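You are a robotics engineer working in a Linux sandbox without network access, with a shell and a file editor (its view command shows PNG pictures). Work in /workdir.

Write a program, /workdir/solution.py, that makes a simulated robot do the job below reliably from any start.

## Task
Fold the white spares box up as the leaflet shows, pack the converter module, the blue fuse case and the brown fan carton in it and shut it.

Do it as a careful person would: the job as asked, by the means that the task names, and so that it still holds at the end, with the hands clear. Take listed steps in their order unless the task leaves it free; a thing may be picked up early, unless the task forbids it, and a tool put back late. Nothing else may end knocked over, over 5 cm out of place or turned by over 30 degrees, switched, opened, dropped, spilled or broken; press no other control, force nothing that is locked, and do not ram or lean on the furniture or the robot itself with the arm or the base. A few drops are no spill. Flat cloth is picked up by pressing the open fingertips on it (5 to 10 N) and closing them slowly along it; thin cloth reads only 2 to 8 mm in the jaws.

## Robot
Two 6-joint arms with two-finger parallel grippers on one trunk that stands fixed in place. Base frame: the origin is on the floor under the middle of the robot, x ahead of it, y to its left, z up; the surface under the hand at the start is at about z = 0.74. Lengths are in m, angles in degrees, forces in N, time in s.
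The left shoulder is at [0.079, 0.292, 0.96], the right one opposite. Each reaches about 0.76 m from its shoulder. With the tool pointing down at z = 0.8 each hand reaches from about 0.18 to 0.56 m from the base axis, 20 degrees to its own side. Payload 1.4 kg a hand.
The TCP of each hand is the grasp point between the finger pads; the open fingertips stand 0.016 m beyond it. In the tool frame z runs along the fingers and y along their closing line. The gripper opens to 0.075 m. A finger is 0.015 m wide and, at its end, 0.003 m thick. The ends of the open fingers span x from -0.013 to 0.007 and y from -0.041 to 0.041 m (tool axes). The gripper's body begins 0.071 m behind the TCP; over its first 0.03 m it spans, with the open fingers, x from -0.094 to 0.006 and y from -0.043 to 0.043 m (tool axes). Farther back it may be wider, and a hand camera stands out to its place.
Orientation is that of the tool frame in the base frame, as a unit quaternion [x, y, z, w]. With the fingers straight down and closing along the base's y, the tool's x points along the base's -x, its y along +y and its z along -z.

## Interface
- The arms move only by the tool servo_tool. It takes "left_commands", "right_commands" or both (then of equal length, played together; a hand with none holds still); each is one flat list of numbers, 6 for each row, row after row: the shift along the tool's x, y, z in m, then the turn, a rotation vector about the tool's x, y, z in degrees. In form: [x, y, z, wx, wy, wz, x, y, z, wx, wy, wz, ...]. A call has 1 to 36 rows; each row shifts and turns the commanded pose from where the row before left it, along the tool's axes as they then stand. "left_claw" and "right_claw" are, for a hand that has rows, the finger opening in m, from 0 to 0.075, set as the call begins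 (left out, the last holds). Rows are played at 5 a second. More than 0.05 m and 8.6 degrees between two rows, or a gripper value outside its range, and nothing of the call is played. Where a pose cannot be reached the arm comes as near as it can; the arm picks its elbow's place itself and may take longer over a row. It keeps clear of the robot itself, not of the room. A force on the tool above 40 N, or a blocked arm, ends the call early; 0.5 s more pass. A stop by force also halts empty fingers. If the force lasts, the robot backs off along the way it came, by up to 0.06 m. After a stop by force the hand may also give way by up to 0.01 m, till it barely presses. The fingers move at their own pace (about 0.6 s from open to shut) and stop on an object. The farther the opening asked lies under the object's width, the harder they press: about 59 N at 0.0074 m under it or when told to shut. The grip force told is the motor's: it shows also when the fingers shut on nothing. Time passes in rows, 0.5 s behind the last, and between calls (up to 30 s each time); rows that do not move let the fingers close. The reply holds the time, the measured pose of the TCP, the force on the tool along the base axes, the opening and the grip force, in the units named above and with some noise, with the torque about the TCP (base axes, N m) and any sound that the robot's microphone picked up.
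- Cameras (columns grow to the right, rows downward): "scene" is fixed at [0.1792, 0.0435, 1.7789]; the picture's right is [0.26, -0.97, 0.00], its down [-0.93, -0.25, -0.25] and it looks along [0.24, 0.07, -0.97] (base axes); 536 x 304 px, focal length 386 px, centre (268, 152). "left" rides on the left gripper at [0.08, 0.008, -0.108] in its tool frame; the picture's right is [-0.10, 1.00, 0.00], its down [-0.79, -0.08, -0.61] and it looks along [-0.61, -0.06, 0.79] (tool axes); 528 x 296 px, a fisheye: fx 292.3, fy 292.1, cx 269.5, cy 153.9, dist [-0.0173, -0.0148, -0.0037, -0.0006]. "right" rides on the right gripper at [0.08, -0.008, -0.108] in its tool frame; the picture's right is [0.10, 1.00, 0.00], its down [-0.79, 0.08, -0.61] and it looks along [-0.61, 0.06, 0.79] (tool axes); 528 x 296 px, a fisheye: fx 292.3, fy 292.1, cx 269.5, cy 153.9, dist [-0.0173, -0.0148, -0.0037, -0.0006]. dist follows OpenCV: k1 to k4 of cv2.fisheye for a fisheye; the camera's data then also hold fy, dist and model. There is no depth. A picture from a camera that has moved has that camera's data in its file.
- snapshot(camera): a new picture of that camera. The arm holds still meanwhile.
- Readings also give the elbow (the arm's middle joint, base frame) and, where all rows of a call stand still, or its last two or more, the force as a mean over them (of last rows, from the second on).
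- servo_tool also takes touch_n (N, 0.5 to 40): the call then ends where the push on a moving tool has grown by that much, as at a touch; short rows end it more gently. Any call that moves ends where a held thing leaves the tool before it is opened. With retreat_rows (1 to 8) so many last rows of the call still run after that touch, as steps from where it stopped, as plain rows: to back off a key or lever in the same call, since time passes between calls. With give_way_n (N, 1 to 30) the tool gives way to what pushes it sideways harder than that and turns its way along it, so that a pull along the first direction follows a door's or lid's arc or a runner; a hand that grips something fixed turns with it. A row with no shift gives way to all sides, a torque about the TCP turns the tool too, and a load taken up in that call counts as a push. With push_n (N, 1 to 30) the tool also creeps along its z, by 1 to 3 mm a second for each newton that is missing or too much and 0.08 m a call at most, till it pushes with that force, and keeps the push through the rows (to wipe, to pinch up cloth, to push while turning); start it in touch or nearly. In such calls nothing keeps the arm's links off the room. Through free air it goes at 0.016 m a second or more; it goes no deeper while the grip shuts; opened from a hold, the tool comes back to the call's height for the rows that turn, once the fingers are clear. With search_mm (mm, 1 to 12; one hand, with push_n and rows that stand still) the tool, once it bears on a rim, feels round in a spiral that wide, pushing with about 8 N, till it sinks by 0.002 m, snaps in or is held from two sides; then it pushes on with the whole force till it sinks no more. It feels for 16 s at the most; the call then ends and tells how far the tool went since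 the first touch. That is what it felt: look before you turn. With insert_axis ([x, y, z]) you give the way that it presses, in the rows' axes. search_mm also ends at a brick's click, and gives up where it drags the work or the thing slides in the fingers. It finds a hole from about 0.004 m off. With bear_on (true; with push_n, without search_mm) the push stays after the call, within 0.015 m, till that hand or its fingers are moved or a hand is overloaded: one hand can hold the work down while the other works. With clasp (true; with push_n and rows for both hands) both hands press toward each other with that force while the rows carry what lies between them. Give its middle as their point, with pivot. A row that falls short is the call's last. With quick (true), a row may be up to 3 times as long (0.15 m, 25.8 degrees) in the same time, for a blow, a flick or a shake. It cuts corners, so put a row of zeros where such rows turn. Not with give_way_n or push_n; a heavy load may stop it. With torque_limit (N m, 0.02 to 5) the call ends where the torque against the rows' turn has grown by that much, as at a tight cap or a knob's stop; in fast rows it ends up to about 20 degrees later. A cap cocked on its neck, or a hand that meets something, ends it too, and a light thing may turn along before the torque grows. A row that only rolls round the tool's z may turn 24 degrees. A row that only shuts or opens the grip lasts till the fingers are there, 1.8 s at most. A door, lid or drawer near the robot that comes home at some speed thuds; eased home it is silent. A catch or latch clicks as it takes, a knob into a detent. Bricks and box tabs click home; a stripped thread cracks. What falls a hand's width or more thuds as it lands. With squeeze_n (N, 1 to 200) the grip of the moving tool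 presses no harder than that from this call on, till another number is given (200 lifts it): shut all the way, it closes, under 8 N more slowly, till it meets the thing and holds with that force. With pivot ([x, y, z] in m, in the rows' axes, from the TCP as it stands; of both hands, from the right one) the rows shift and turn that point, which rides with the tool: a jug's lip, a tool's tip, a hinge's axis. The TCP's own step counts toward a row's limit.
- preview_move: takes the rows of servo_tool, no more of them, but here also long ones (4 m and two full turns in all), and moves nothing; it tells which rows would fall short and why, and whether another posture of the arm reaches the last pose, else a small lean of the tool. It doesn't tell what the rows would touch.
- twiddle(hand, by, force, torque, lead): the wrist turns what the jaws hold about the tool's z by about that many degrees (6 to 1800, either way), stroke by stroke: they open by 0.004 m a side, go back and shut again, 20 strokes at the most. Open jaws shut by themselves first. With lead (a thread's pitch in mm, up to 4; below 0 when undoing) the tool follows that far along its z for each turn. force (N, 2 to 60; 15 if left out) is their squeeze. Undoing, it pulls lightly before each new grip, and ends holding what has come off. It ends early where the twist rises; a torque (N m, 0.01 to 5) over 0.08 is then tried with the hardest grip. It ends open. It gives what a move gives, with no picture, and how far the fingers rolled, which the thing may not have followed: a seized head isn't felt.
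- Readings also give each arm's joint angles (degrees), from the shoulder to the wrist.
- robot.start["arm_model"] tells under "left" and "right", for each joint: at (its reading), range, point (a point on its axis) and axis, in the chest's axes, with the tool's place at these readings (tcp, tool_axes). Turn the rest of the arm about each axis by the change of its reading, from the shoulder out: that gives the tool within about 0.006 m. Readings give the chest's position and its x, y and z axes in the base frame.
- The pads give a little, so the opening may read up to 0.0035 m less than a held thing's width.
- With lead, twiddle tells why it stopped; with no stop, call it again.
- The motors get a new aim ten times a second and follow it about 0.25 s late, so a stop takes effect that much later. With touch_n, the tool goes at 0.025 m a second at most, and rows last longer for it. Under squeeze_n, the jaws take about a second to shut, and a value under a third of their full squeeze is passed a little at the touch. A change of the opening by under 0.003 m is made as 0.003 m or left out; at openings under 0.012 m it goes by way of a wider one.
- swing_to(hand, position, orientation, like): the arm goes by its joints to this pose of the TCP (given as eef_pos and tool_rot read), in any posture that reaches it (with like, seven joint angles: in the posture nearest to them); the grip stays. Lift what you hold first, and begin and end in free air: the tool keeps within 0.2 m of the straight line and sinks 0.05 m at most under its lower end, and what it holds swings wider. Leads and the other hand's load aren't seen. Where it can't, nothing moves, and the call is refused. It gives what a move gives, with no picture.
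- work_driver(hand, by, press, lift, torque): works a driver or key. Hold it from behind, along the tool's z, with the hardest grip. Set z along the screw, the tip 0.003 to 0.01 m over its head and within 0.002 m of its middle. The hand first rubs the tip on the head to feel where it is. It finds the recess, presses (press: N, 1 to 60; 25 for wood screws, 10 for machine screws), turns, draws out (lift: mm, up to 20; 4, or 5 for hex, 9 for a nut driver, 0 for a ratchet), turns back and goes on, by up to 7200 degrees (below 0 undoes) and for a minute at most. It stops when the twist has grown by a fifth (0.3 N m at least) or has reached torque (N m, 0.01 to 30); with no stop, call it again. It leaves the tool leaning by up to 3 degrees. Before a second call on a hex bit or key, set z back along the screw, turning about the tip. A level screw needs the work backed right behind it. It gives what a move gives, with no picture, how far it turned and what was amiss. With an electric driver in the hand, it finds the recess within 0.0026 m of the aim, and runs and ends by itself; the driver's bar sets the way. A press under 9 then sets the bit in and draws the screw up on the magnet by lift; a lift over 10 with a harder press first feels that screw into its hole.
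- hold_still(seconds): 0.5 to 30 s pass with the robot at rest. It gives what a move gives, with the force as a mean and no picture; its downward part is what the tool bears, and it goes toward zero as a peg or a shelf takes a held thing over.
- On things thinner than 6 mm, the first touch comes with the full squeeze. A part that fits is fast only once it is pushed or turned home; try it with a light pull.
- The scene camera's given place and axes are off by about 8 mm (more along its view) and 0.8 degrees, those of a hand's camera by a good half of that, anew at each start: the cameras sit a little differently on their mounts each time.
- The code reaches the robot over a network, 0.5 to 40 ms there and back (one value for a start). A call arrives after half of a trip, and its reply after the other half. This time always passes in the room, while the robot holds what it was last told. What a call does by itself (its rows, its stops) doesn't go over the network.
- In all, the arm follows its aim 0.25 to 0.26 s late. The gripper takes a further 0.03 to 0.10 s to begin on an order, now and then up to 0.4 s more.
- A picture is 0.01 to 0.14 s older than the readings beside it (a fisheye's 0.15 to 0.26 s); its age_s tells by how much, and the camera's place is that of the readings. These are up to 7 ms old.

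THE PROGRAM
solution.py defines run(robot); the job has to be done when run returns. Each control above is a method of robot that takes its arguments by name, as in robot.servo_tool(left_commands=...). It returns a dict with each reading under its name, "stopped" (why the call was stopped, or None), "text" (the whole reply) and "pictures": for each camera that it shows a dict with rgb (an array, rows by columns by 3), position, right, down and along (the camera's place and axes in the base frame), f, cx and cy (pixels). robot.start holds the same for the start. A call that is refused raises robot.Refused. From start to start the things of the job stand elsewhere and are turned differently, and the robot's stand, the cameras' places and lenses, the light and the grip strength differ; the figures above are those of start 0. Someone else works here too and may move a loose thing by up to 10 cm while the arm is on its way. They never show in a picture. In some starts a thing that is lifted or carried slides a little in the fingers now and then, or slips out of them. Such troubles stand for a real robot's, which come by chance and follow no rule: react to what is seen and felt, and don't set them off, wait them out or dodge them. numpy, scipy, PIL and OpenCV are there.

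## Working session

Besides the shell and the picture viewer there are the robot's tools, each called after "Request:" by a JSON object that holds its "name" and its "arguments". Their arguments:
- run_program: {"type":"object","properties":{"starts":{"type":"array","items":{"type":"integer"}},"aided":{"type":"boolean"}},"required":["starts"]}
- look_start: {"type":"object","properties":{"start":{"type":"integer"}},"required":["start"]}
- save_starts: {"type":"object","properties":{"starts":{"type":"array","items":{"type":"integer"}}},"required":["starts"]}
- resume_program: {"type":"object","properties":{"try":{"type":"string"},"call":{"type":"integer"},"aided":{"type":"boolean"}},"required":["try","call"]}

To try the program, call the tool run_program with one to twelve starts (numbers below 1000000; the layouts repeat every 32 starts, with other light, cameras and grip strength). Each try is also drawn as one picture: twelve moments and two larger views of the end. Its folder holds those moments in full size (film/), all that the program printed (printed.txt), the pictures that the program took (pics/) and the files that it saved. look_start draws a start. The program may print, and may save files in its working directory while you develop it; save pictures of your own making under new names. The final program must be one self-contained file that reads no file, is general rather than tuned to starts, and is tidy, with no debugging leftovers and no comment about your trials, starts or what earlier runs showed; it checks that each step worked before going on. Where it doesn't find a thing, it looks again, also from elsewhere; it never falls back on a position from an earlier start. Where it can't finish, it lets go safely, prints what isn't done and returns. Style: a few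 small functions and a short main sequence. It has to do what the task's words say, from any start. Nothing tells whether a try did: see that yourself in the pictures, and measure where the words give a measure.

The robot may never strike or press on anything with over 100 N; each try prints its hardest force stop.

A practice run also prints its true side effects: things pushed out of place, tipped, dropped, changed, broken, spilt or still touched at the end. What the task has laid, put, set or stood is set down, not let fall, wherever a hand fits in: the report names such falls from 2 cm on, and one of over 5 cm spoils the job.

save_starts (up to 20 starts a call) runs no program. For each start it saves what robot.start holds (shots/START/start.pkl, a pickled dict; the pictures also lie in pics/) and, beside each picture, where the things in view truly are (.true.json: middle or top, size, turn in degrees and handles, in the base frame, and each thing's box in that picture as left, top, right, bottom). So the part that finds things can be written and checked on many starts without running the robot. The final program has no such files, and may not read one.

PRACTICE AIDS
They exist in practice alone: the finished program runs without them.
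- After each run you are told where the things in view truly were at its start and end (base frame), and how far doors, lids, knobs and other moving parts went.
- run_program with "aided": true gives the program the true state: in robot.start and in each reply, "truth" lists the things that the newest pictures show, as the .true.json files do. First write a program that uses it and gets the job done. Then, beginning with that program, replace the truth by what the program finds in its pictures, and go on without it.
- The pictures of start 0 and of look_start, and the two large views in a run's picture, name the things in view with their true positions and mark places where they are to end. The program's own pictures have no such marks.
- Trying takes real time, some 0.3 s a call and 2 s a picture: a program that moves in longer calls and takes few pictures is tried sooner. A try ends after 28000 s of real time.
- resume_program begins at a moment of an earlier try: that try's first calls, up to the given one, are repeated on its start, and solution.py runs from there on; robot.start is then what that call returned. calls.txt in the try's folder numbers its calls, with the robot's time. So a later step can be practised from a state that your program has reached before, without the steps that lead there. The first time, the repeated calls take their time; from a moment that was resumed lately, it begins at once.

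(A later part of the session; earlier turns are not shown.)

View /workdir/v/m.png

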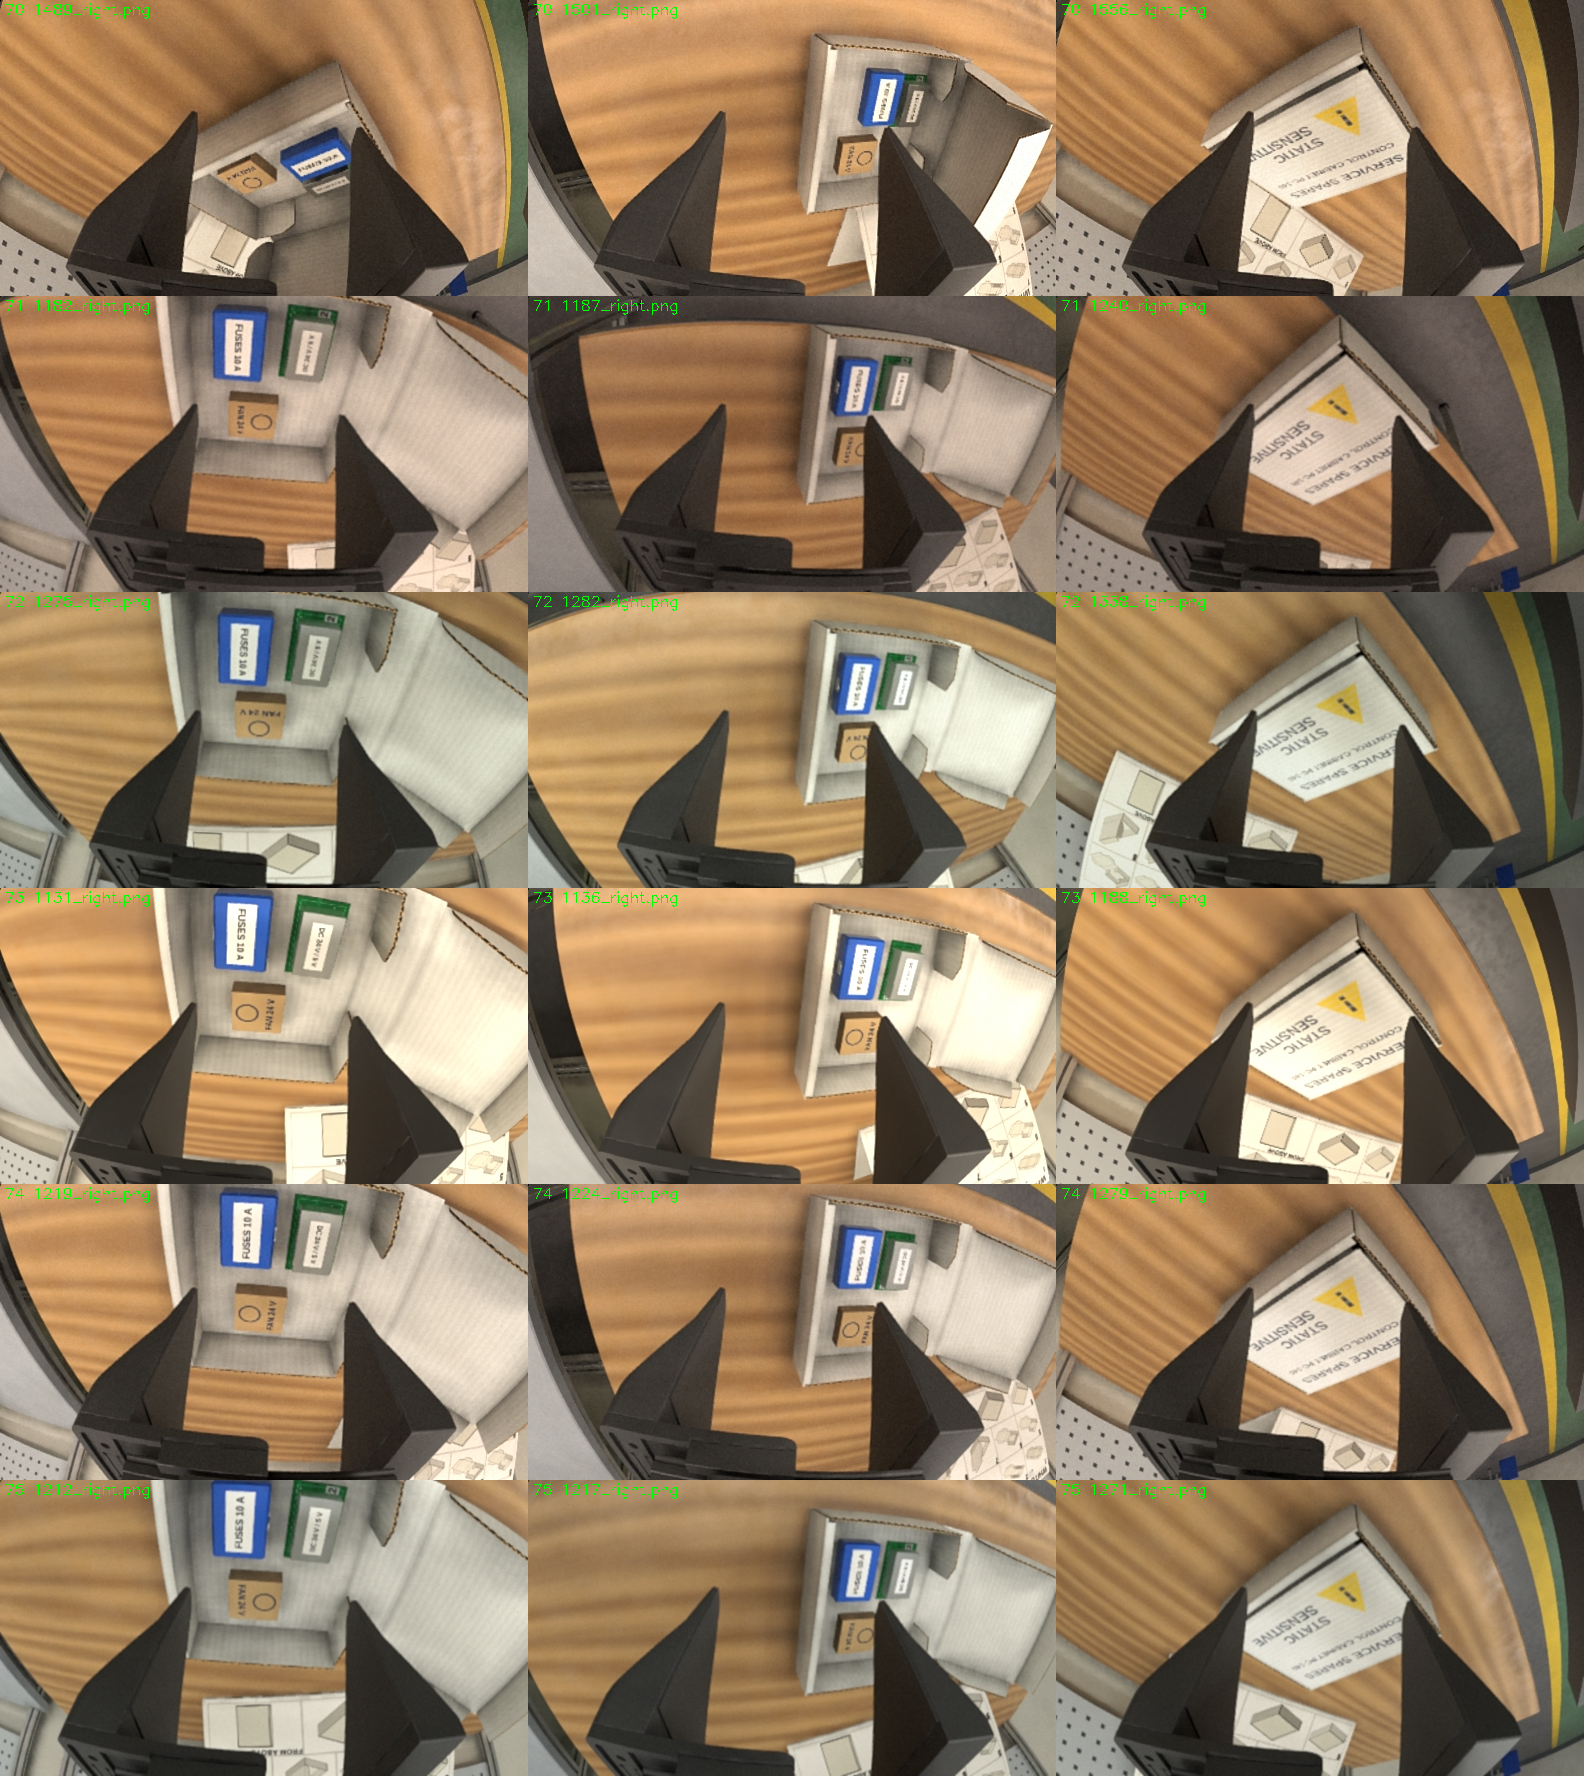

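```bash
cd /workdir; cat dev/sm.py; cat dev/full.py; ls -d runs/11[1-5]*; python - <<'EOF'
import glob,os,cv2,numpy as np
fs=sorted(glob.glob('/workdir/runs/116_start70/pics/*.png'),key=lambda f:int(os.path.basename(f).split('_')[0]))
ims=[]
for f in fs[-15:]:
    im=cv2.imread(f); cv2.putText(im,os.path.basename(f),(4,14),0,.5,(0,255,0),1); ims.append(im)
cv2.imwrite('/workdir/v/m.png',np.vstack([np.hstack(ims[i:i+3]) for i in range(0,15,3)]))
EOF
```

```text
"""sm.py run [first last]: short summary of out.txt"""
import sys,glob,re
a,b=(int(x) for x in sys.argv[2:4]) if len(sys.argv)>3 else (0,1e9)
for f in sorted(glob.glob('/workdir/runs/%s*/out.txt'%sys.argv[1])):
    o=[];last=None;n=0
    for l in open(f):
        l=l.strip(); m=re.match(r'(?:## )?(\d+) ',l)
        if m: n=int(m.group(1))
        if not a<=n<=b: continue
        if l.startswith('##'): w=l.split(); o.append('\n #%s %s %s'%(w[1],w[2],w[3])); last=None
        elif 'STOP' in l:
            why='F40' if 'force on' in l else 'blk' if 'blocked' in l else 'left' if 'held' in l or 'left the' in l else 'reach' if 'reach' in l else l[9:70]
            o.append('%d!%s(%s)'%(n,why,','.join(x for x in re.findall(r"'(\w+):",l) if x not in('go','play','act','wait'))))
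        elif 'MISS' in l: o.append('%dMISS'%n)
        elif ' see ' in l:
            for k,e,t in re.findall(r'(\w+) (-?\d+)/(-?\d+)',l): o.append((k+':' if k!=last else '')+(t if abs(int(e)-int(t))<4 else '%s/%s@%d'%(e,t,n))); last=k
        elif ' slide ' in l: o.append('S')
        elif ' carry ' in l: o.append('C')
        elif ' turn ' in l: o.append('T')
        elif ' drag ' in l: o.append('D'+l.split()[2][:2])
        elif l.startswith(('conv','table')): pass
        else: o.append(l[:150])
    print(f.split('/')[-2],' '.join(o))
exec(open('/workdir/dev/wrap.py').read())
def main(robot):
    rig=Rig(robot); steps(rig)
runs/111_start33
runs/111_start39
runs/111_start47
runs/111_start52
runs/111_start54
runs/111_start55
runs/112_start34
runs/112_start35
runs/113_start36
runs/113_start37
runs/113_start40
runs/113_start42
runs/113_start43
runs/113_start45
runs/113_start46
runs/113_start48
runs/113_start49
runs/113_start51
runs/113_start53
runs/113_start56
runs/114_start36
runs/114_start51
runs/115_start33
runs/115_start36
runs/115_start40
runs/115_start51
runs/115_start57
runs/115_start58
runs/115_start59
runs/115_start61
runs/115_start62
runs/115_start63
```

View /workdir/v/m.png

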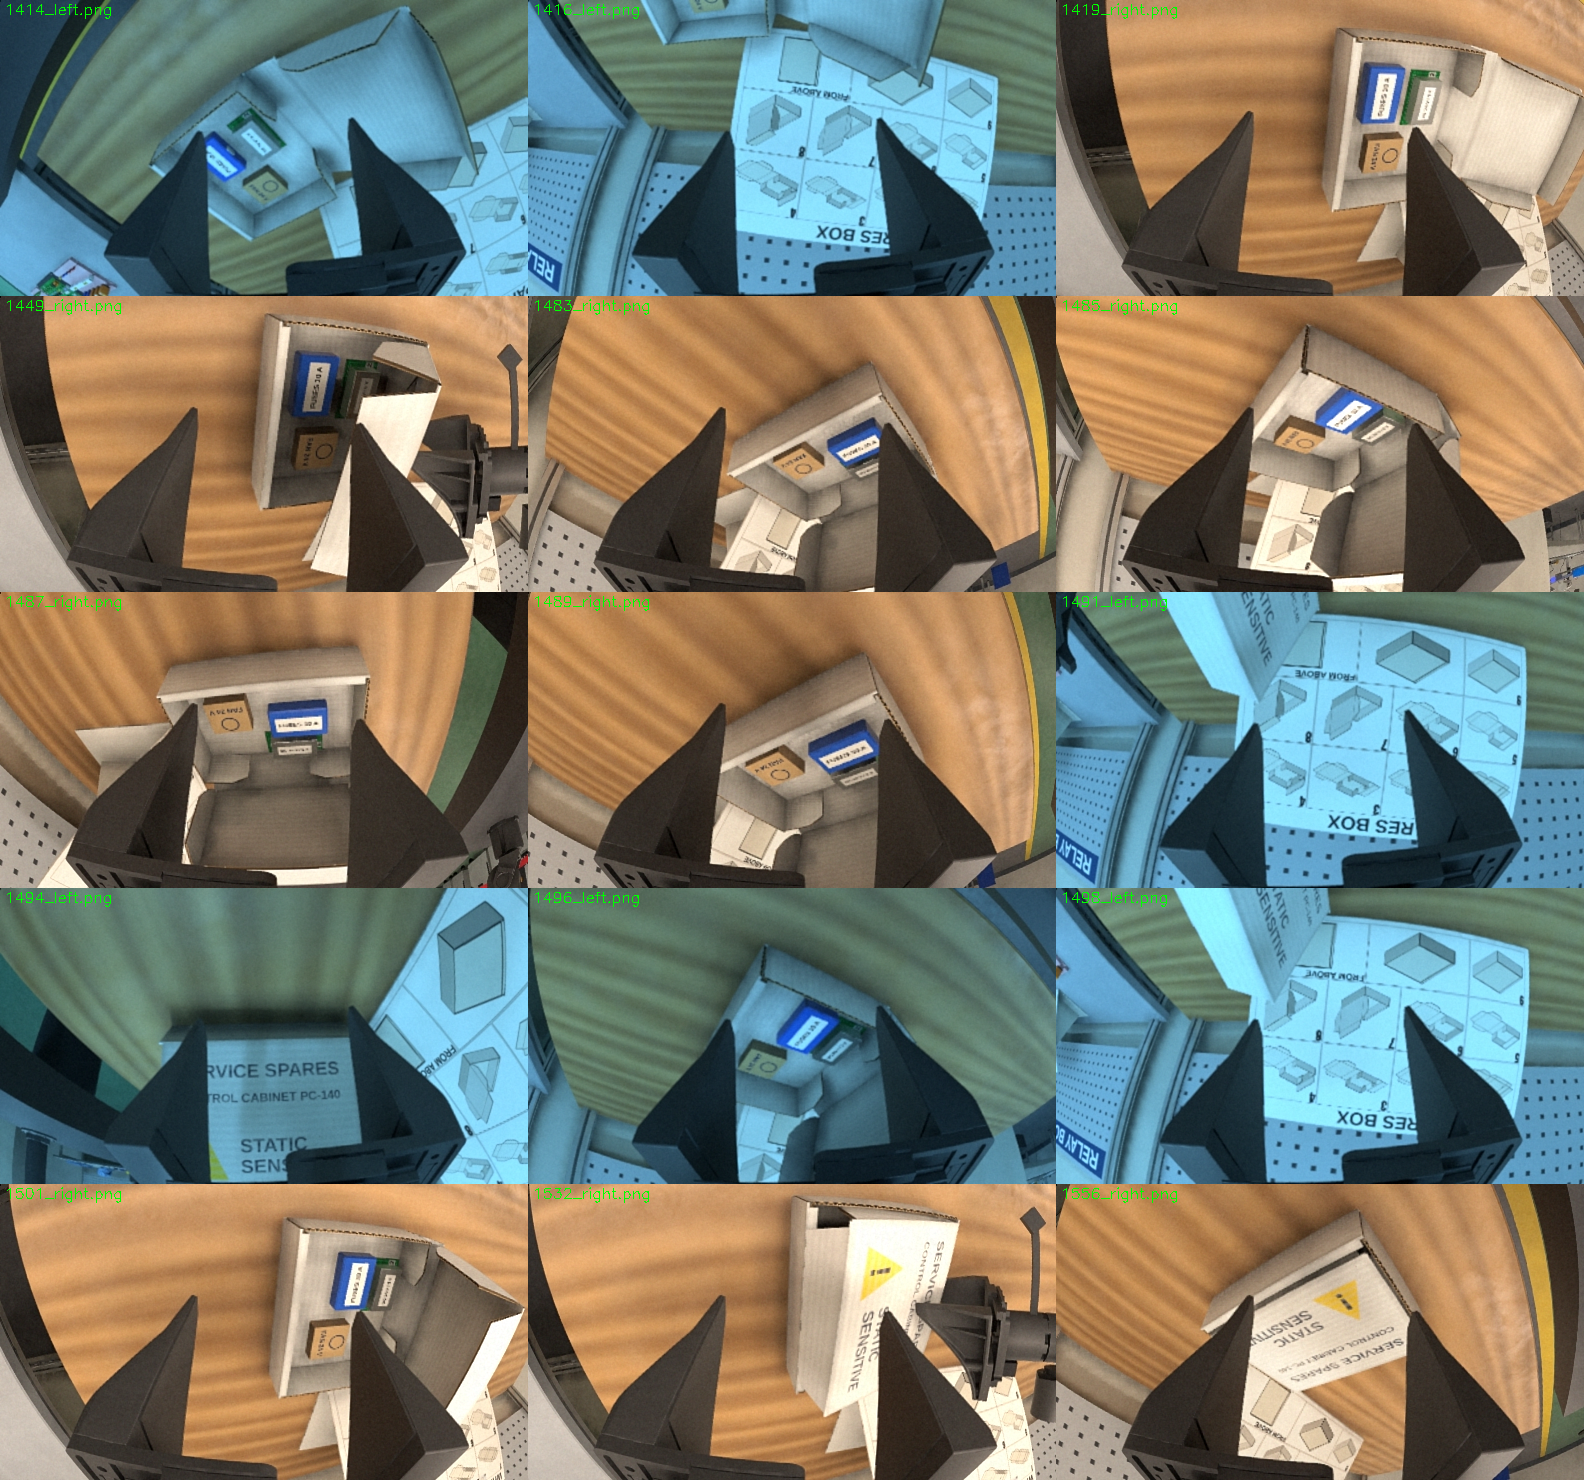

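```bash
cd /workdir; cat dev/wrap.py; cat dev/lw.py; grep -n -i "click" runs/115_*/out.txt runs/111_*/out.txt | cut -c1-220
```

```text
exec(open('/workdir/dev/lib.py').read())
import traceback
OUT=open('out.txt','w',buffering=1); _print=print
def print(*a): _print(*a,file=OUT)
TRUTH={}; LOG=[]; PICS=[]; N=[0]; FRESH=set(); T0=time.time(); VERB=[0]; CHEAT=[0]
def note(r):
    if r.get('truth') is not None: FRESH.clear()
    for t in r.get('truth') or []:
        k=SHORT.get(t['name'],t['name']); TRUTH[k]=t; FRESH.add(k)
def tang(keys=None,fresh=True): return ' '.join('%s %.0f'%(k,t['now']) for k,t in TRUTH.items() if 'now' in t and (k in keys.split() if keys else abs(t['now'])>1.5) and (k in FRESH or not fresh))
_call=Rig.call
def call(self,tool,**kw):
    r=_call(self,tool,**kw); N[0]+=1; note(r)
    st=r.get('stopped') or ' '.join(k+str(v)[:150] for k,v in r.items() if 'out of reach' in k)
    if st: print(N[0],'STOP',st.split(';')[0][:200],[f.name+':%d'%f.lineno for f in traceback.extract_stack()[-5:-2]])
    if r.get('heard'): print(N[0],'HEARD',r['heard'])
    LOG.append(dict(n=N[0],tool=tool,kw={k:v for k,v in kw.items() if 'commands' not in k},r={k:v for k,v in r.items() if k not in('pictures','text','truth')},poses=[h.pose for h in self.hands],cmds=[h.command for h in self.hands],
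        ang={k:t['now'] for k,t in TRUTH.items() if 'now' in t and k in FRESH},box=TRUTH.get('box'),frame=self.frame,by=[f.name for f in traceback.extract_stack()[-7:-1]]))
    if tool=='snapshot':
        c=kw['camera']; h={h.name:h for h in self.hands}.get(c)
        PICS.append(dict(n=N[0],cam=c,data=r['pictures'][c],camera=None if h is None else h.pose@h.mount,pose=None if h is None else h.pose,gap=h and h.gap,white=h and h.white,truth={k:TRUTH[k] for k in FRESH},frame=self.frame,angles=dict(self.angles)))
    return r
Rig.call=call
_fit=fit_box; FITS=[]
def fit_box(*a,**k):
    r=_fit(*a,**k); FITS.append(r); return r
_see=Rig.see
def see(self,picture,creases=(),**k):
    FITS.clear(); ok=_see(self,picture,creases,**k); PICS[-1].update(ok=ok,creases=creases,loose=self.loose,fit=(self.frame,dict(self.angles)) if ok else FITS[-1]); e=''; bad=not ok
    if 'box' in FRESH:
        d=to_vector(inv(tframe(TRUTH['box']))@self.frame); e='e'+str(np.round(d[[0,1,2,5]]).astype(int))
        w=['%s %.0f/%.0f'%(ABB[n],a,TRUTH[ABB[n]]['now']) for n,a in self.angles.items() if ABB[n] in FRESH and (abs(a-TRUTH[ABB[n]]['now'])>9 or n in [c[0] for c in creases])]
        e+=' '+' '.join(w)
    else: e=' '.join('%s %.0f'%(ABB[c[0]],self.angles[c[0]]) for c in creases)
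    if CHEAT[0] and ok:
        for n,a in list(self.angles.items()):
            if ABB[n] in FRESH and a!=0 and n not in('front','top','inner') and abs(a-TRUTH[ABB[n]]['now'])>7: self.angles[n]=TRUTH[ABB[n]]['now']; e+=' CHEAT '+ABB[n]; bad=True
    if bad or creases or VERB[0]: print(N[0],PICS[-1]['cam'][0],'see' if ok else 'MISS',[(f[2],round(float(f[3]),2)) for f in FITS[-(4 if bad else 1):]],np.round(place_of(self.frame)).astype(int),e)
    return ok
Rig.see=see
def save(rig,tag):
    robot=rig.robot; rig.robot=None; rd=rig.readings; rig.readings=None
    st=dict(rig={k:v for k,v in rig.__dict__.items() if k not in('left','right','hands','parts','table','picture')},table=rig.table and rig.table.__dict__,parts=[p.pose for p in rig.parts],hands=[{k:v for k,v in h.__dict__.items() if k not in('rig','arm')} for h in rig.hands],arms=[h.arm.__dict__ for h in rig.hands],n=N[0],truth=TRUTH)
    pickle.dump(st,open('state_%d.pkl'%N[0],'wb')); rig.robot=robot; rig.readings=rd
    print('##',N[0],tag,'t=%.0f real %.0f'%(rd['clock'],time.time()-T0),tang(fresh=False))
def resumed(robot,*cands):
    for run,n in cands:
        L=pickle.load(open(glob.glob('/workdir/runs/%s*/log.pkl'%run)[0],'rb')); l=[l for l in L['log'] if l['n']==n][0]
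        if 'clock' in l['r']: same=np.allclose(l['r']['left_eef_pos']+l['r']['right_eef_pos'],robot.start.get('left_eef_pos',[9]*3)+robot.start.get('right_eef_pos',[9]*3),atol=.0015)
        else:
            p=[p for p in L['pics'] if p['n']==n][0]; q=robot.start.get('pictures',{}).get(p['cam']); same=q is not None and np.allclose(p['data']['position'],q['position'],atol=.0015)
        if len(cands)==1 or same: print('resumed',run,n); return restore(robot,run,n)
    raise Exception('no state')
def restore(robot,run,n):
    st=pickle.load(open(glob.glob('/workdir/runs/%s*/state_%d.pkl'%(run,n))[0],'rb')); rig=Rig.__new__(Rig); rig.loose=[]; rig.clicks=0; rig.__dict__.update(st['rig']); rig.robot=robot; rig.hands=[]
    rig.table=Table.__new__(Table); rig.table.__dict__.update(st['table']); rig.parts=spare_parts()
    for p,T in zip(rig.parts,st['parts']): p.pose=T
    for d,a in zip(st['hands'],st['arms']):
        h=Hand.__new__(Hand); h.__dict__.update(d); h.rig=rig; h.arm=Arm.__new__(Arm); h.arm.__dict__.update(a); rig.hands.append(h)
    rig.left,rig.right=rig.hands; N[0]=n; TRUTH.update(st['truth']); rig.readings=robot.start; note(robot.start)
    if 'clock' not in robot.start: rig.readings=[l['r'] for l in pickle.load(open(glob.glob('/workdir/runs/%s*/log.pkl'%run)[0],'rb'))['log'] if l['n']<=n and 'clock' in l['r']][-1]
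    return rig
def dump():
    for p in PICS:
        p['data']=dict(p['data']); p['data']['rgb']=cv2.imencode('.png',p['data']['rgb'])[1]
    pickle.dump(dict(log=LOG,pics=PICS),open('log.pkl','wb'))
def parts(rig):
    o=[]
    for p in rig.parts:
        t=TRUTH.get(p.name); o.append('%s %s/%s'%(p.name.split()[0],None if p.pose is None else np.round(place_of(p.pose)),t and np.round([t['centre'][0]*1000,t['centre'][1]*1000,t['yaw']])))
    print(*o)
_drag=drag
def drag(rig,part,spot): print(N[0],'drag',part.name,np.round(part.pose[:2,3]),spot[:2]); _drag(rig,part,spot)
_slide=slide_box
def slide_box(rig,spot): print(N[0],'slide',np.round(place_of(rig.frame)),np.round(spot)); _slide(rig,spot)
_carry=carry_box
def carry_box(rig,g): print(N[0],'carry',np.round(place_of(rig.frame)),np.round(g)); _carry(rig,g)
_turn=turn_box
def turn_box(rig,d): a=place_of(rig.frame); r=_turn(rig,d); print(N[0],'turn',np.round(a),round(d),r,np.round(place_of(rig.frame))); return r

def hook(name):
    f=globals()[name]
    def g(*a,**k):
        r=f(*a,**k); rig=a[0] if isinstance(a[0],Rig) else a[0].hand.rig; save(rig,name+('' if r is None else '=%s'%r)); return r
    globals()[name]=g
for name in('crease_top','raise_front','roll_over','pinch_home','press_roll','front_stands','swing_lid_over','tuck_flap','press_lid','lid_is_shut'): hook(name)
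def steps(rig,first=0,last=99):
    for what,step in STEPS[first:last]:
        step(rig); save(rig,step.__name__)
        if step.__name__ in('survey','make_room','pack_parts'): parts(rig)
        if step.__name__=='survey': print('table',rig.table.edge,rig.table.far)
def run(robot):
    try: main(robot)
    except Trouble as t: print('TROUBLE',t)
    except Exception: print(traceback.format_exc())
    finally: dump()
"""lw.py run first last hand: fingertip in the world"""
exec(open('/workdir/dev/lib.py').read())
run,a,b,h=sys.argv[1],int(sys.argv[2]),int(sys.argv[3]),sys.argv[4]; k=int(h=='r'); nm=('left','right')[k]
for l in pickle.load(open(glob.glob('/workdir/runs/%s*/log.pkl'%run)[0],'rb'))['log']:
    if a<=l['n']<=b and 'clock' in l['r']:
        r=l['r']; T=l['poses'][k]; i=lambda v:' '.join('%d'%round(x) for x in v)
        print(l['n'],[f for f in l['by'] if f not in('call','play','go','<module>','wait','act')][-1][:6],'[%s]'%i(apply(T,FINGERTIP)-TABLE*Z),'g%.0f'%(1000*r[nm+'_finger_gap']),'z(%s)'%i(T[:2,2]*57.3),'F(%s)'%i(r[nm+'_force']),'lead(%s)'%i(l['cmds'][k][:3,3]-1000*np.array(r[nm+'_eef_pos'])),'STOP' if r.get('stopped') else '')
runs/115_start33/out.txt:39:593 HEARD click, click
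runs/115_start36/out.txt:43:628 HEARD click, click
runs/115_start40/out.txt:47:645 HEARD click, click
runs/115_start51/out.txt:43:618 HEARD click, click
runs/115_start57/out.txt:69:725 HEARD click, click
runs/115_start58/out.txt:51:705 HEARD click, click
runs/115_start59/out.txt:44:665 HEARD click, click
runs/115_start61/out.txt:46:654 HEARD click, click
runs/115_start62/out.txt:43:615 HEARD click, click
runs/115_start63/out.txt:50:675 HEARD click, click
runs/111_start33/out.txt:48:671 HEARD click, click
runs/111_start39/out.txt:49:689 HEARD click, click
runs/111_start47/out.txt:62:801 HEARD click, click
runs/111_start52/out.txt:50:698 HEARD click, click
runs/111_start54/out.txt:63:806 HEARD click, click
runs/111_start55/out.txt:50:719 HEARD click, click
```

```bash
cd /workdir; cat src/c_arm.py
```

```text
# ---------------------------------------------------------------- arms and hands

JOINTS = [0, 1, 3, 4, 5, 6]                            # of the seven readings, those that move
STIFFNESS = np.array([80, 80, 80, 10, 10, 10]) * 17.45   # of the joints, N mm for each degree
MOST_GIVE = 105                                        # of the tool under a push, mm
MOST_TRIM = np.array([5, 5, 4, 20, 20, 8])
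FINGERTIP = np.array([0, 0, TIP])
SEEN_TIPS = np.array([[7.2, -38.6, 12], [7.2, 38.6, 12]])   # ends of the open fingers as a camera sees them
FINGER = np.array([(7, 0, 14), (7, 2, 14), (-7, 0, 14), (7, 0, -58), (7, 22, -50), (-20, 32, -62),
                   (-55, 0, -40), (-55, 20, -45)])
PALM = np.array(list(itertools.product((7, -60), (-48, 48), (-66, -80))))
BULK = np.array([*itertools.product((-94, 6), (-43, 43), (-71, -101)),
                 *itertools.product((62, 100), (-25, 25), (-95, -128))])   # corners of gripper and camera


class Arm:
    """The kinematics of an arm."""

    def __init__(self, model, chest):
        self.home = np.array(model['at'])[JOINTS]
        self.limits = np.array(model['range'])[JOINTS].T
        self.points = apply(chest, 1000 * np.array(model['point'])[JOINTS])
        self.axes = unit(np.array(model['axis'])[JOINTS]) @ chest[:3, :3].T
        self.tool = chest @ pose(1000 * np.array(model['tcp']), square(np.transpose(model['tool_axes'])))

    def chain(self, joints):
        """The pose of the TCP, and each joint's place and axis."""
        T, points, axes = np.eye(4), [], []
        for point, axis, angle in zip(self.points, self.axes, joints - self.home):
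            points.append(apply(T, point))
            axes.append(T[:3, :3] @ axis)
            T = T @ turn_about(point, axis, angle)
        return T @ self.tool, np.array(points), np.array(axes)

    def forward(self, joints):
        return self.chain(joints)[0]

    def torques(self, joints, point, force):
        """What each joint gives to a force at a point of the tool."""
        T, points, axes = self.chain(joints)
        return np.cross(axes, apply(T, point) - points) @ force

    def inverse(self, goal, joints, offsets, lever=200):
        """The joint angles for a pose, found from the given ones, and by how much they miss it.

        A miss in orientation counts as the way that the end of the lever goes.
        """
        for _ in range(50):
            T, points, axes = self.chain(joints)
            error = np.r_[goal[:3, 3] - T[:3, 3], lever * cv2.Rodrigues(goal[:3, :3] @ T[:3, :3].T)[0].ravel()]
            J, miss = np.radians(np.hstack([np.cross(axes, T[:3, 3] - points), lever * axes])), np.linalg.norm(error)
            for _ in range(2):
                step = np.linalg.solve(J @ J.T + (0.01 + miss / 12) * np.eye(6), J @ error)
                allowed = np.clip(joints + step, *(self.limits + offsets))
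                J[(allowed == joints) & (step != 0)] = 0
            before, joints = joints, allowed
            if np.abs(joints - before).max() < 0.02:
                break
        return joints, miss


class Hand:
    """An arm with its gripper and camera. Poses are true ones; commands are in the terms of the readings."""

    def __init__(self, rig, name, start):
        self.rig, self.name = rig, name
        self.arm = Arm(start['arm_model'][name],
                       pose(1000 * np.array(start['chest position']), np.transpose(start['chest axes'])))
        self.offsets, self.trim = np.zeros((2, 6))
        self.command = self.reading
        self.mount = inv(self.reading) @ Picture(start['pictures'][name]).camera
        self.white, self.holding, self.adrift = None, False, False

    def read(self, what):
        return np.array(self.rig.readings[f'{self.name}_{what}'])

    @property
    def reading(self):
        return pose(1000 * self.read('eef_pos'), Rotation.from_quat(self.read('tool_rot')).as_matrix())

    @property
    def joints(self):
        return self.read('joint angles')[JOINTS] + self.offsets

    @property
    def pose(self):
        return self.arm.forward(self.joints) @ inv(self.arm.forward(self.joints - self.offsets)) @ self.reading

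    @property
    def gap(self):
        return 1000 * float(self.read('finger_gap'))

    @property
    def laden(self):
        return self.gap > 20 and self.read('grasp_force') > 8

    def radial(self, point):
        """The bearing of a point from the shoulder."""
        return bearing(point[:2] - self.arm.points[0, :2])

    def distance(self, points):
        """How far points lie from the shoulder, seen from above."""
        return np.linalg.norm((points - self.arm.points[0])[..., :2], axis=-1)

    def posture(self, goal):
        """The joint angles for any pose, and by how much they miss it."""
        heading = self.radial(goal[:3, 3]) * self.arm.axes[0, 2]
        roll = wrap(self.radial(goal[:3, 3]) + 180 - bearing(goal[:, 0])) * self.arm.axes[0, 2]
        seed = np.clip(np.r_[heading, 25, 85, 60, 90, roll], *self.arm.limits)
        return self.arm.inverse(goal, seed, self.offsets)

    def ease(self, poses):
        """How well the arm runs through these poses: above 0 if clear of joint limits, table and trunk."""
        joints, scores = self.posture(poses[0])[0], [20]
        for T in poses:
            joints, miss = self.arm.inverse(T, joints, self.offsets)
            if miss > 1:
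                return -miss
            bulk, wrist = np.vstack([apply(T, BULK), T[:3, 3]]), self.arm.chain(joints)[1][3:5]
            scores += [np.abs(self.arm.limits + self.offsets - joints).min() - 2, (joints[2] - self.offsets[2] - 14) / 1.8,
                       bulk[:-1, 2].min() - TABLE - 15, wrist[:, 2].min() - TABLE - 60,
                       off_trunk(bulk) - 35, off_trunk(wrist) - 70,
                       self.distance(bulk).min() - 110]
        return min(scores)

    def choose(self, options, poses_of):
        """The easiest of some options, the earlier ones preferred, or None if the arm can do none."""
        best, best_score = None, -np.inf
        for rank, option in enumerate(options):
            handicap = 8 * rank / len(options)
            if best_score >= 20 - handicap:
                break
            ease = self.ease(poses_of(option))
            if ease > 0 and ease - handicap > best_score:
                best, best_score = option, ease - handicap
        return best

    def lead(self, goal, force, point):
        """How far the soft joints' commands must lead a pose for a point of the tool to push with a force."""
        joints = self.arm.inverse(goal, self.joints, self.offsets)[0]
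        give = self.arm.torques(joints, point, force) / STIFFNESS
        return give / max(1, np.linalg.norm((self.arm.forward(joints + give) - goal)[:3, 3]) / MOST_GIVE)

    def aim(self, goal, press=0.0, point=FINGERTIP):
        """The command that brings the arm to a pose while a point of the tool presses down."""
        joints = self.arm.inverse(goal, self.joints, self.offsets)[0]
        return self.arm.forward(joints - self.offsets + self.trim + self.lead(goal, -press * Z, point))

    def play(self, commands, gap=None, squeeze=200, still=0, step=30, turn=7):
        """Run through commands in rows; tells whether the last was reached without a stop."""
        way = [self.command]
        for T in commands:
            move = to_vector(inv(way[-1]) @ T)
            count = int(max(np.linalg.norm(move[:3]) / step, np.linalg.norm(move[3:]) / turn)) + 1
            way += [way[-1] @ from_vector(move * (i + 1) / count) for i in range(count)]
        way += way[-1:] * still
        grip = {} if gap is None else {f'{self.name}_claw': float(np.clip(gap, 0, OPEN)) / 1000, 'squeeze_n': squeeze}
        for first in range(0, len(way) - 1, 36):
            part = way[first:first + 37]
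            rows = [to_vector(inv(a) @ b) * [1e-3, 1e-3, 1e-3, 1, 1, 1] for a, b in zip(part, part[1:])]
            self.command = part[-1]
            if not self.rig.act('servo_tool', **{f'{self.name}_commands': np.ravel(rows).tolist()}, **grip):
                return False
        return True

    def go(self, *goals, press=0.0, **how):
        return self.play([self.aim(T, press) for T in goals], **how)

    def learn(self, goal, gain=0.7):
        """Trim the joints' commands by what the arm lags behind a pose."""
        lag = self.arm.inverse(goal, self.joints, self.offsets)[0] - self.joints
        self.trim = np.clip(self.trim + gain * lag, -MOST_TRIM, MOST_TRIM)

    def settle(self, goal, within=1.5, **how):
        """Go to a pose in free air and make up for friction and sag."""
        self.go(goal, **how)
        for _ in range(4):
            if np.linalg.norm(apply(self.pose - goal, FINGERTIP)) > within:
                self.learn(goal)
                self.go(goal)

    def lift(self, height, **how):
        """Stop pressing and go straight up."""
        self.holding, self.trim = False, np.zeros(6)
        self.go(self.pose, raised(self.pose, height), step=20, **how)

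    def travel(self, goal, gap=None, over=None):
        """Go anywhere, by way of a height over the table: if none is given, one that clears the box."""
        def high(joints):
            T = self.arm.forward(joints)
            T = raised(T, max(0, TABLE + (over or self.rig.height() + 55) - T[2, 3]))
            joints, miss = self.arm.inverse(T, joints, self.offsets)
            return joints if miss < 1 else self.arm.inverse(T, joints, self.offsets, 40)[0]

        if self.holding:
            self.lift(30)
        self.trim = np.zeros(6)
        last = self.posture(goal)[0]
        for _ in range(3):
            start, end = high(self.joints), high(last)
            way = [*map(high, np.linspace(start, end, int(np.abs(end - start).max() / 12) + 2)), last]
            if self.play([self.arm.forward(j - self.offsets) for j in way], gap, still=2, step=45, turn=8):
                return self.realign()
            self.lift(40)
        raise Trouble(f"the {self.name} hand can't get to where it is needed")

    def realign(self):
        """A stop leaves the robot's own aim only roughly known; a move to an absolute pose sets it anew."""
        if self.adrift:
            with contextlib.suppress(self.rig.robot.Refused):
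                self.adrift = not self.rig.act(
                    'swing_to', hand=self.name, position=(self.command[:3, 3] / 1000).tolist(),
                    orientation=Rotation.from_matrix(self.command[:3, :3]).as_quat().tolist(),
                    like=self.read('joint angles').tolist())
                self.rig.wait(0.5)

    def park(self):
        """Draw the hand back to its own side."""
        side = np.sign(self.arm.points[0, 1])
        rest = pose([260, 460 * side, TABLE + 260], pointing(180 + 40 * side))
        if np.linalg.norm(self.pose[:3, 3] - rest[:3, 3]) > 50:
            self.travel(rest, OPEN)

    def view(self, target, around=0.0, distance=320.0):
        """Point the camera at a place from about that far, and from so far round from the arm's own side."""
        def at(option):
            further, lean, swing = option
            axes = pointing(self.radial(target) + 180 + around * swing, lean)
            return [tip_at(target, axes, apply(self.mount, [0, 0, distance + further]))]

        def clear(option):
            tcp = at(option)[0][:3, 3]
            return tcp[2] > TABLE + self.rig.height(tcp) + 40

        option = self.choose([*filter(clear, itertools.product((0, 50, 110, 180), (0, -12, 12, 24), (1, 0.5)))], at)
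        if option:
            self.travel(*at(option), None if self.laden else OPEN)
        return option is not None

    def photo(self):
        """A picture of the hand's camera, the gripper's own parts taken out of it."""
        data = self.rig.call('snapshot', camera=self.name)['pictures'][self.name]
        picture = Picture(data, self.pose @ self.mount, self.white, self.rig.table)
        for side in (1, -1):
            picture.cover(apply(self.pose, (FINGER + [0, self.gap / 2, 0]) * [1, side, 1]))
        picture.cover(apply(self.pose, PALM))
        return picture

    def press_on(self, grip, press, gap=0.0, lookout=None):
        """Set the fingers on the box in a pose given in its frame, and keep them pressed there."""
        self.travel(self.rig.frame @ (raised(grip, 85) if lookout is None else lookout), OPEN)
        on = self.rig.look(self) @ grip
        self.go(raised(on, 60))
        self.settle(raised(on, 10), gap=gap)
        self.go(on, press=3, step=5)
        self.holding = self.go(on, press=press)


def off_trunk(points):
    """The least distance of some points from the beam that carries the shoulders."""
    return np.hypot(np.maximum(points[:, 0] - 167, 0), np.maximum(points[:, 2] - 860, 0)).min()


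class Section:
    """Moves of a hand in an upright plane across the box, the fingers closing in that plane.

    A way point is (inward, up, gap, tilt[, press]): the place of one fingertip from the origin, the
    opening, the tilt of the gripper's body toward the inside, and a force downward.
    """

    def __init__(self, hand, origin, outward, camera, lean=0.0, finger='inner'):
        self.hand, self.origin, self.frame = hand, np.r_[origin, 0], hand.rig.frame
        self.out = rot(Z, outward) @ X
        self.axes = pointing(camera, lean)
        self.sign = -np.sign(self.axes[:, 1] @ self.out) * (1 if finger == 'inner' else -1)
        self.corner, self.last = 6.5 * np.sign(lean), None

    def tip(self, gap):
        return np.array([self.corner, self.sign * gap / 2, TIP])

    def pose(self, inward, up, gap, tilt, *_):
        axes = rot(np.cross(self.out, Z), tilt) @ self.axes
        return self.frame @ tip_at(self.origin - inward * self.out + up * Z, axes, self.tip(gap))

    def hover(self, *point):
        """Come to a way point over the box and look where the box is."""
        self.hand.travel(self.pose(*point), gap=point[2])
        self.frame, self.last = self.hand.rig.look(self.hand), point

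    def review(self, point, *creases):
        """Draw back to a way point and look what has become of some creases."""
        hand, rig = self.hand, self.hand.rig
        hand.travel(self.pose(*point), OPEN)
        if not rig.see(hand.photo(), creases):
            rig.inspect(hand, *creases, sideways=True)

    def go(self, *way, **how):
        self.last = way[-1][:4]
        return self.hand.play([self.hand.aim(self.pose(*w), sum(w[4:]), self.tip(w[2])) for w in way], **how)

    def settle(self, point, **how):
        self.hand.settle(self.pose(*point), **how)
        self.last = point

    def swing(self, crease, radius, last, gap, tilt):
        """Push a panel up round its crease to an angle, square to its face and only as hard as it takes."""
        hand, free, force, before = self.hand, self.hand.trim, 2.0, 0.0
        for _ in range(50):
            tip = apply(inv(self.frame) @ hand.pose, self.tip(hand.gap)) - self.origin
            angle = bearing((tip @ self.out + crease[0], tip[2] - crease[1]))
            if angle >= last:
                return
            force, before = np.clip(force + (before + 4 - angle) / 5, 1, 13), angle
            ahead = min(angle + 8, last + 3)
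            point = (crease[0] - radius * cos(ahead), crease[1] + radius * sin(ahead), gap, tilt)
            push = force * self.frame[:3, :3] @ (cos(ahead) * Z - sin(ahead) * self.out)
            hand.trim = free + hand.lead(self.pose(*point), push, self.tip(gap))
            self.go(point, gap=gap)

    def follow(self, *way, step=9, again=0):
        """Go through way points in short steps, making up after each for what the arm lags behind.

        A way point that is missed is tried again up to so many times.
        """
        for point in way:
            start, end = np.array(self.last), np.array(point)
            count = int(np.abs((end - start) * [1, 1, 0.7, 1.5]).max() / step) + 1
            for part in [*np.linspace(0, 1, count + 1)[1:], *[1] * again]:
                w = start + (end - start) * part
                if self.go(w, gap=w[2] if abs(end[2] - start[2]) > 1 else None):
                    self.hand.learn(self.pose(*w))
                if part == 1 and np.linalg.norm(apply(self.hand.pose - self.pose(*w), self.tip(w[2]))) < 1.5:
                    break
```

```bash
cd /workdir; for f in runs/111_*/out.txt runs/115_*/out.txt; do echo -n "$(echo $f | cut -d/ -f2): "; grep -E "^## .*(pinch_home|press_roll|fold_front|shut_lid)|HEARD" $f | sed -E 's/^## ([0-9]+) ([a-z_]+).* wt (-?[0-9]+).*/\1 \2 wt\3/' | tr '\n' ';'; echo; done
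```

```text
111_start33: 605 pinch_home wt63;671 HEARD click, click;674 pinch_home wt80;692 press_roll wt90;694 fold_front wt90;
111_start39: 689 HEARD click, click;692 pinch_home wt81;705 press_roll wt92;707 fold_front wt92;1200 shut_lid wt91;
111_start47: 740 pinch_home wt64;801 HEARD click, click;804 pinch_home wt81;820 press_roll wt91;822 fold_front wt91;1278 shut_lid wt91;
111_start52: 641 pinch_home wt62;698 HEARD click, click;701 pinch_home wt81;718 press_roll wt91;720 fold_front wt91;1205 shut_lid wt91;
111_start54: 741 pinch_home wt57;806 HEARD click, click;809 pinch_home wt80;826 press_roll wt90;828 fold_front wt90;1284 shut_lid wt88;
111_start55: 656 pinch_home wt57;719 HEARD click, click;722 pinch_home wt80;739 press_roll wt90;741 fold_front wt90;1250 shut_lid wt88;
115_start33: 593 HEARD click, click;596 pinch_home wt80;612 press_roll wt90;614 fold_front wt90;1069 shut_lid wt91;
115_start36: 628 HEARD click, click;631 pinch_home wt80;651 press_roll wt90;653 fold_front wt90;1086 shut_lid wt88;
115_start40: 645 HEARD click, click;648 pinch_home wt80;664 press_roll wt90;666 fold_front wt90;1142 shut_lid wt90;
115_start51: 618 HEARD click, click;621 pinch_home wt80;638 press_roll wt89;640 fold_front wt89;1120 shut_lid wt89;
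115_start57: 725 HEARD click, click;728 pinch_home wt80;745 press_roll wt91;747 fold_front wt91;1206 shut_lid wt91;
115_start58: 690 pinch_home wt79;705 HEARD click, click;707 press_roll wt88;709 fold_front wt88;1196 shut_lid wt86;
115_start59: 608 pinch_home wt63;665 HEARD click, click;668 pinch_home wt81;681 press_roll wt91;683 fold_front wt91;1155 shut_lid wt91;
115_start61: 654 HEARD click, click;657 pinch_home wt80;674 press_roll wt90;676 fold_front wt90;1176 shut_lid wt90;
115_start62: 615 HEARD click, click;618 pinch_home wt80;631 press_roll wt90;633 fold_front wt90;1157 shut_lid wt89;
115_start63: 675 HEARD click, click;678 pinch_home wt79;696 press_roll wt87;698 fold_front wt87;1221 shut_lid wt86;
```

```bash
cd /workdir; cp dev/full.py solution.py
```

```text
(no output)
```

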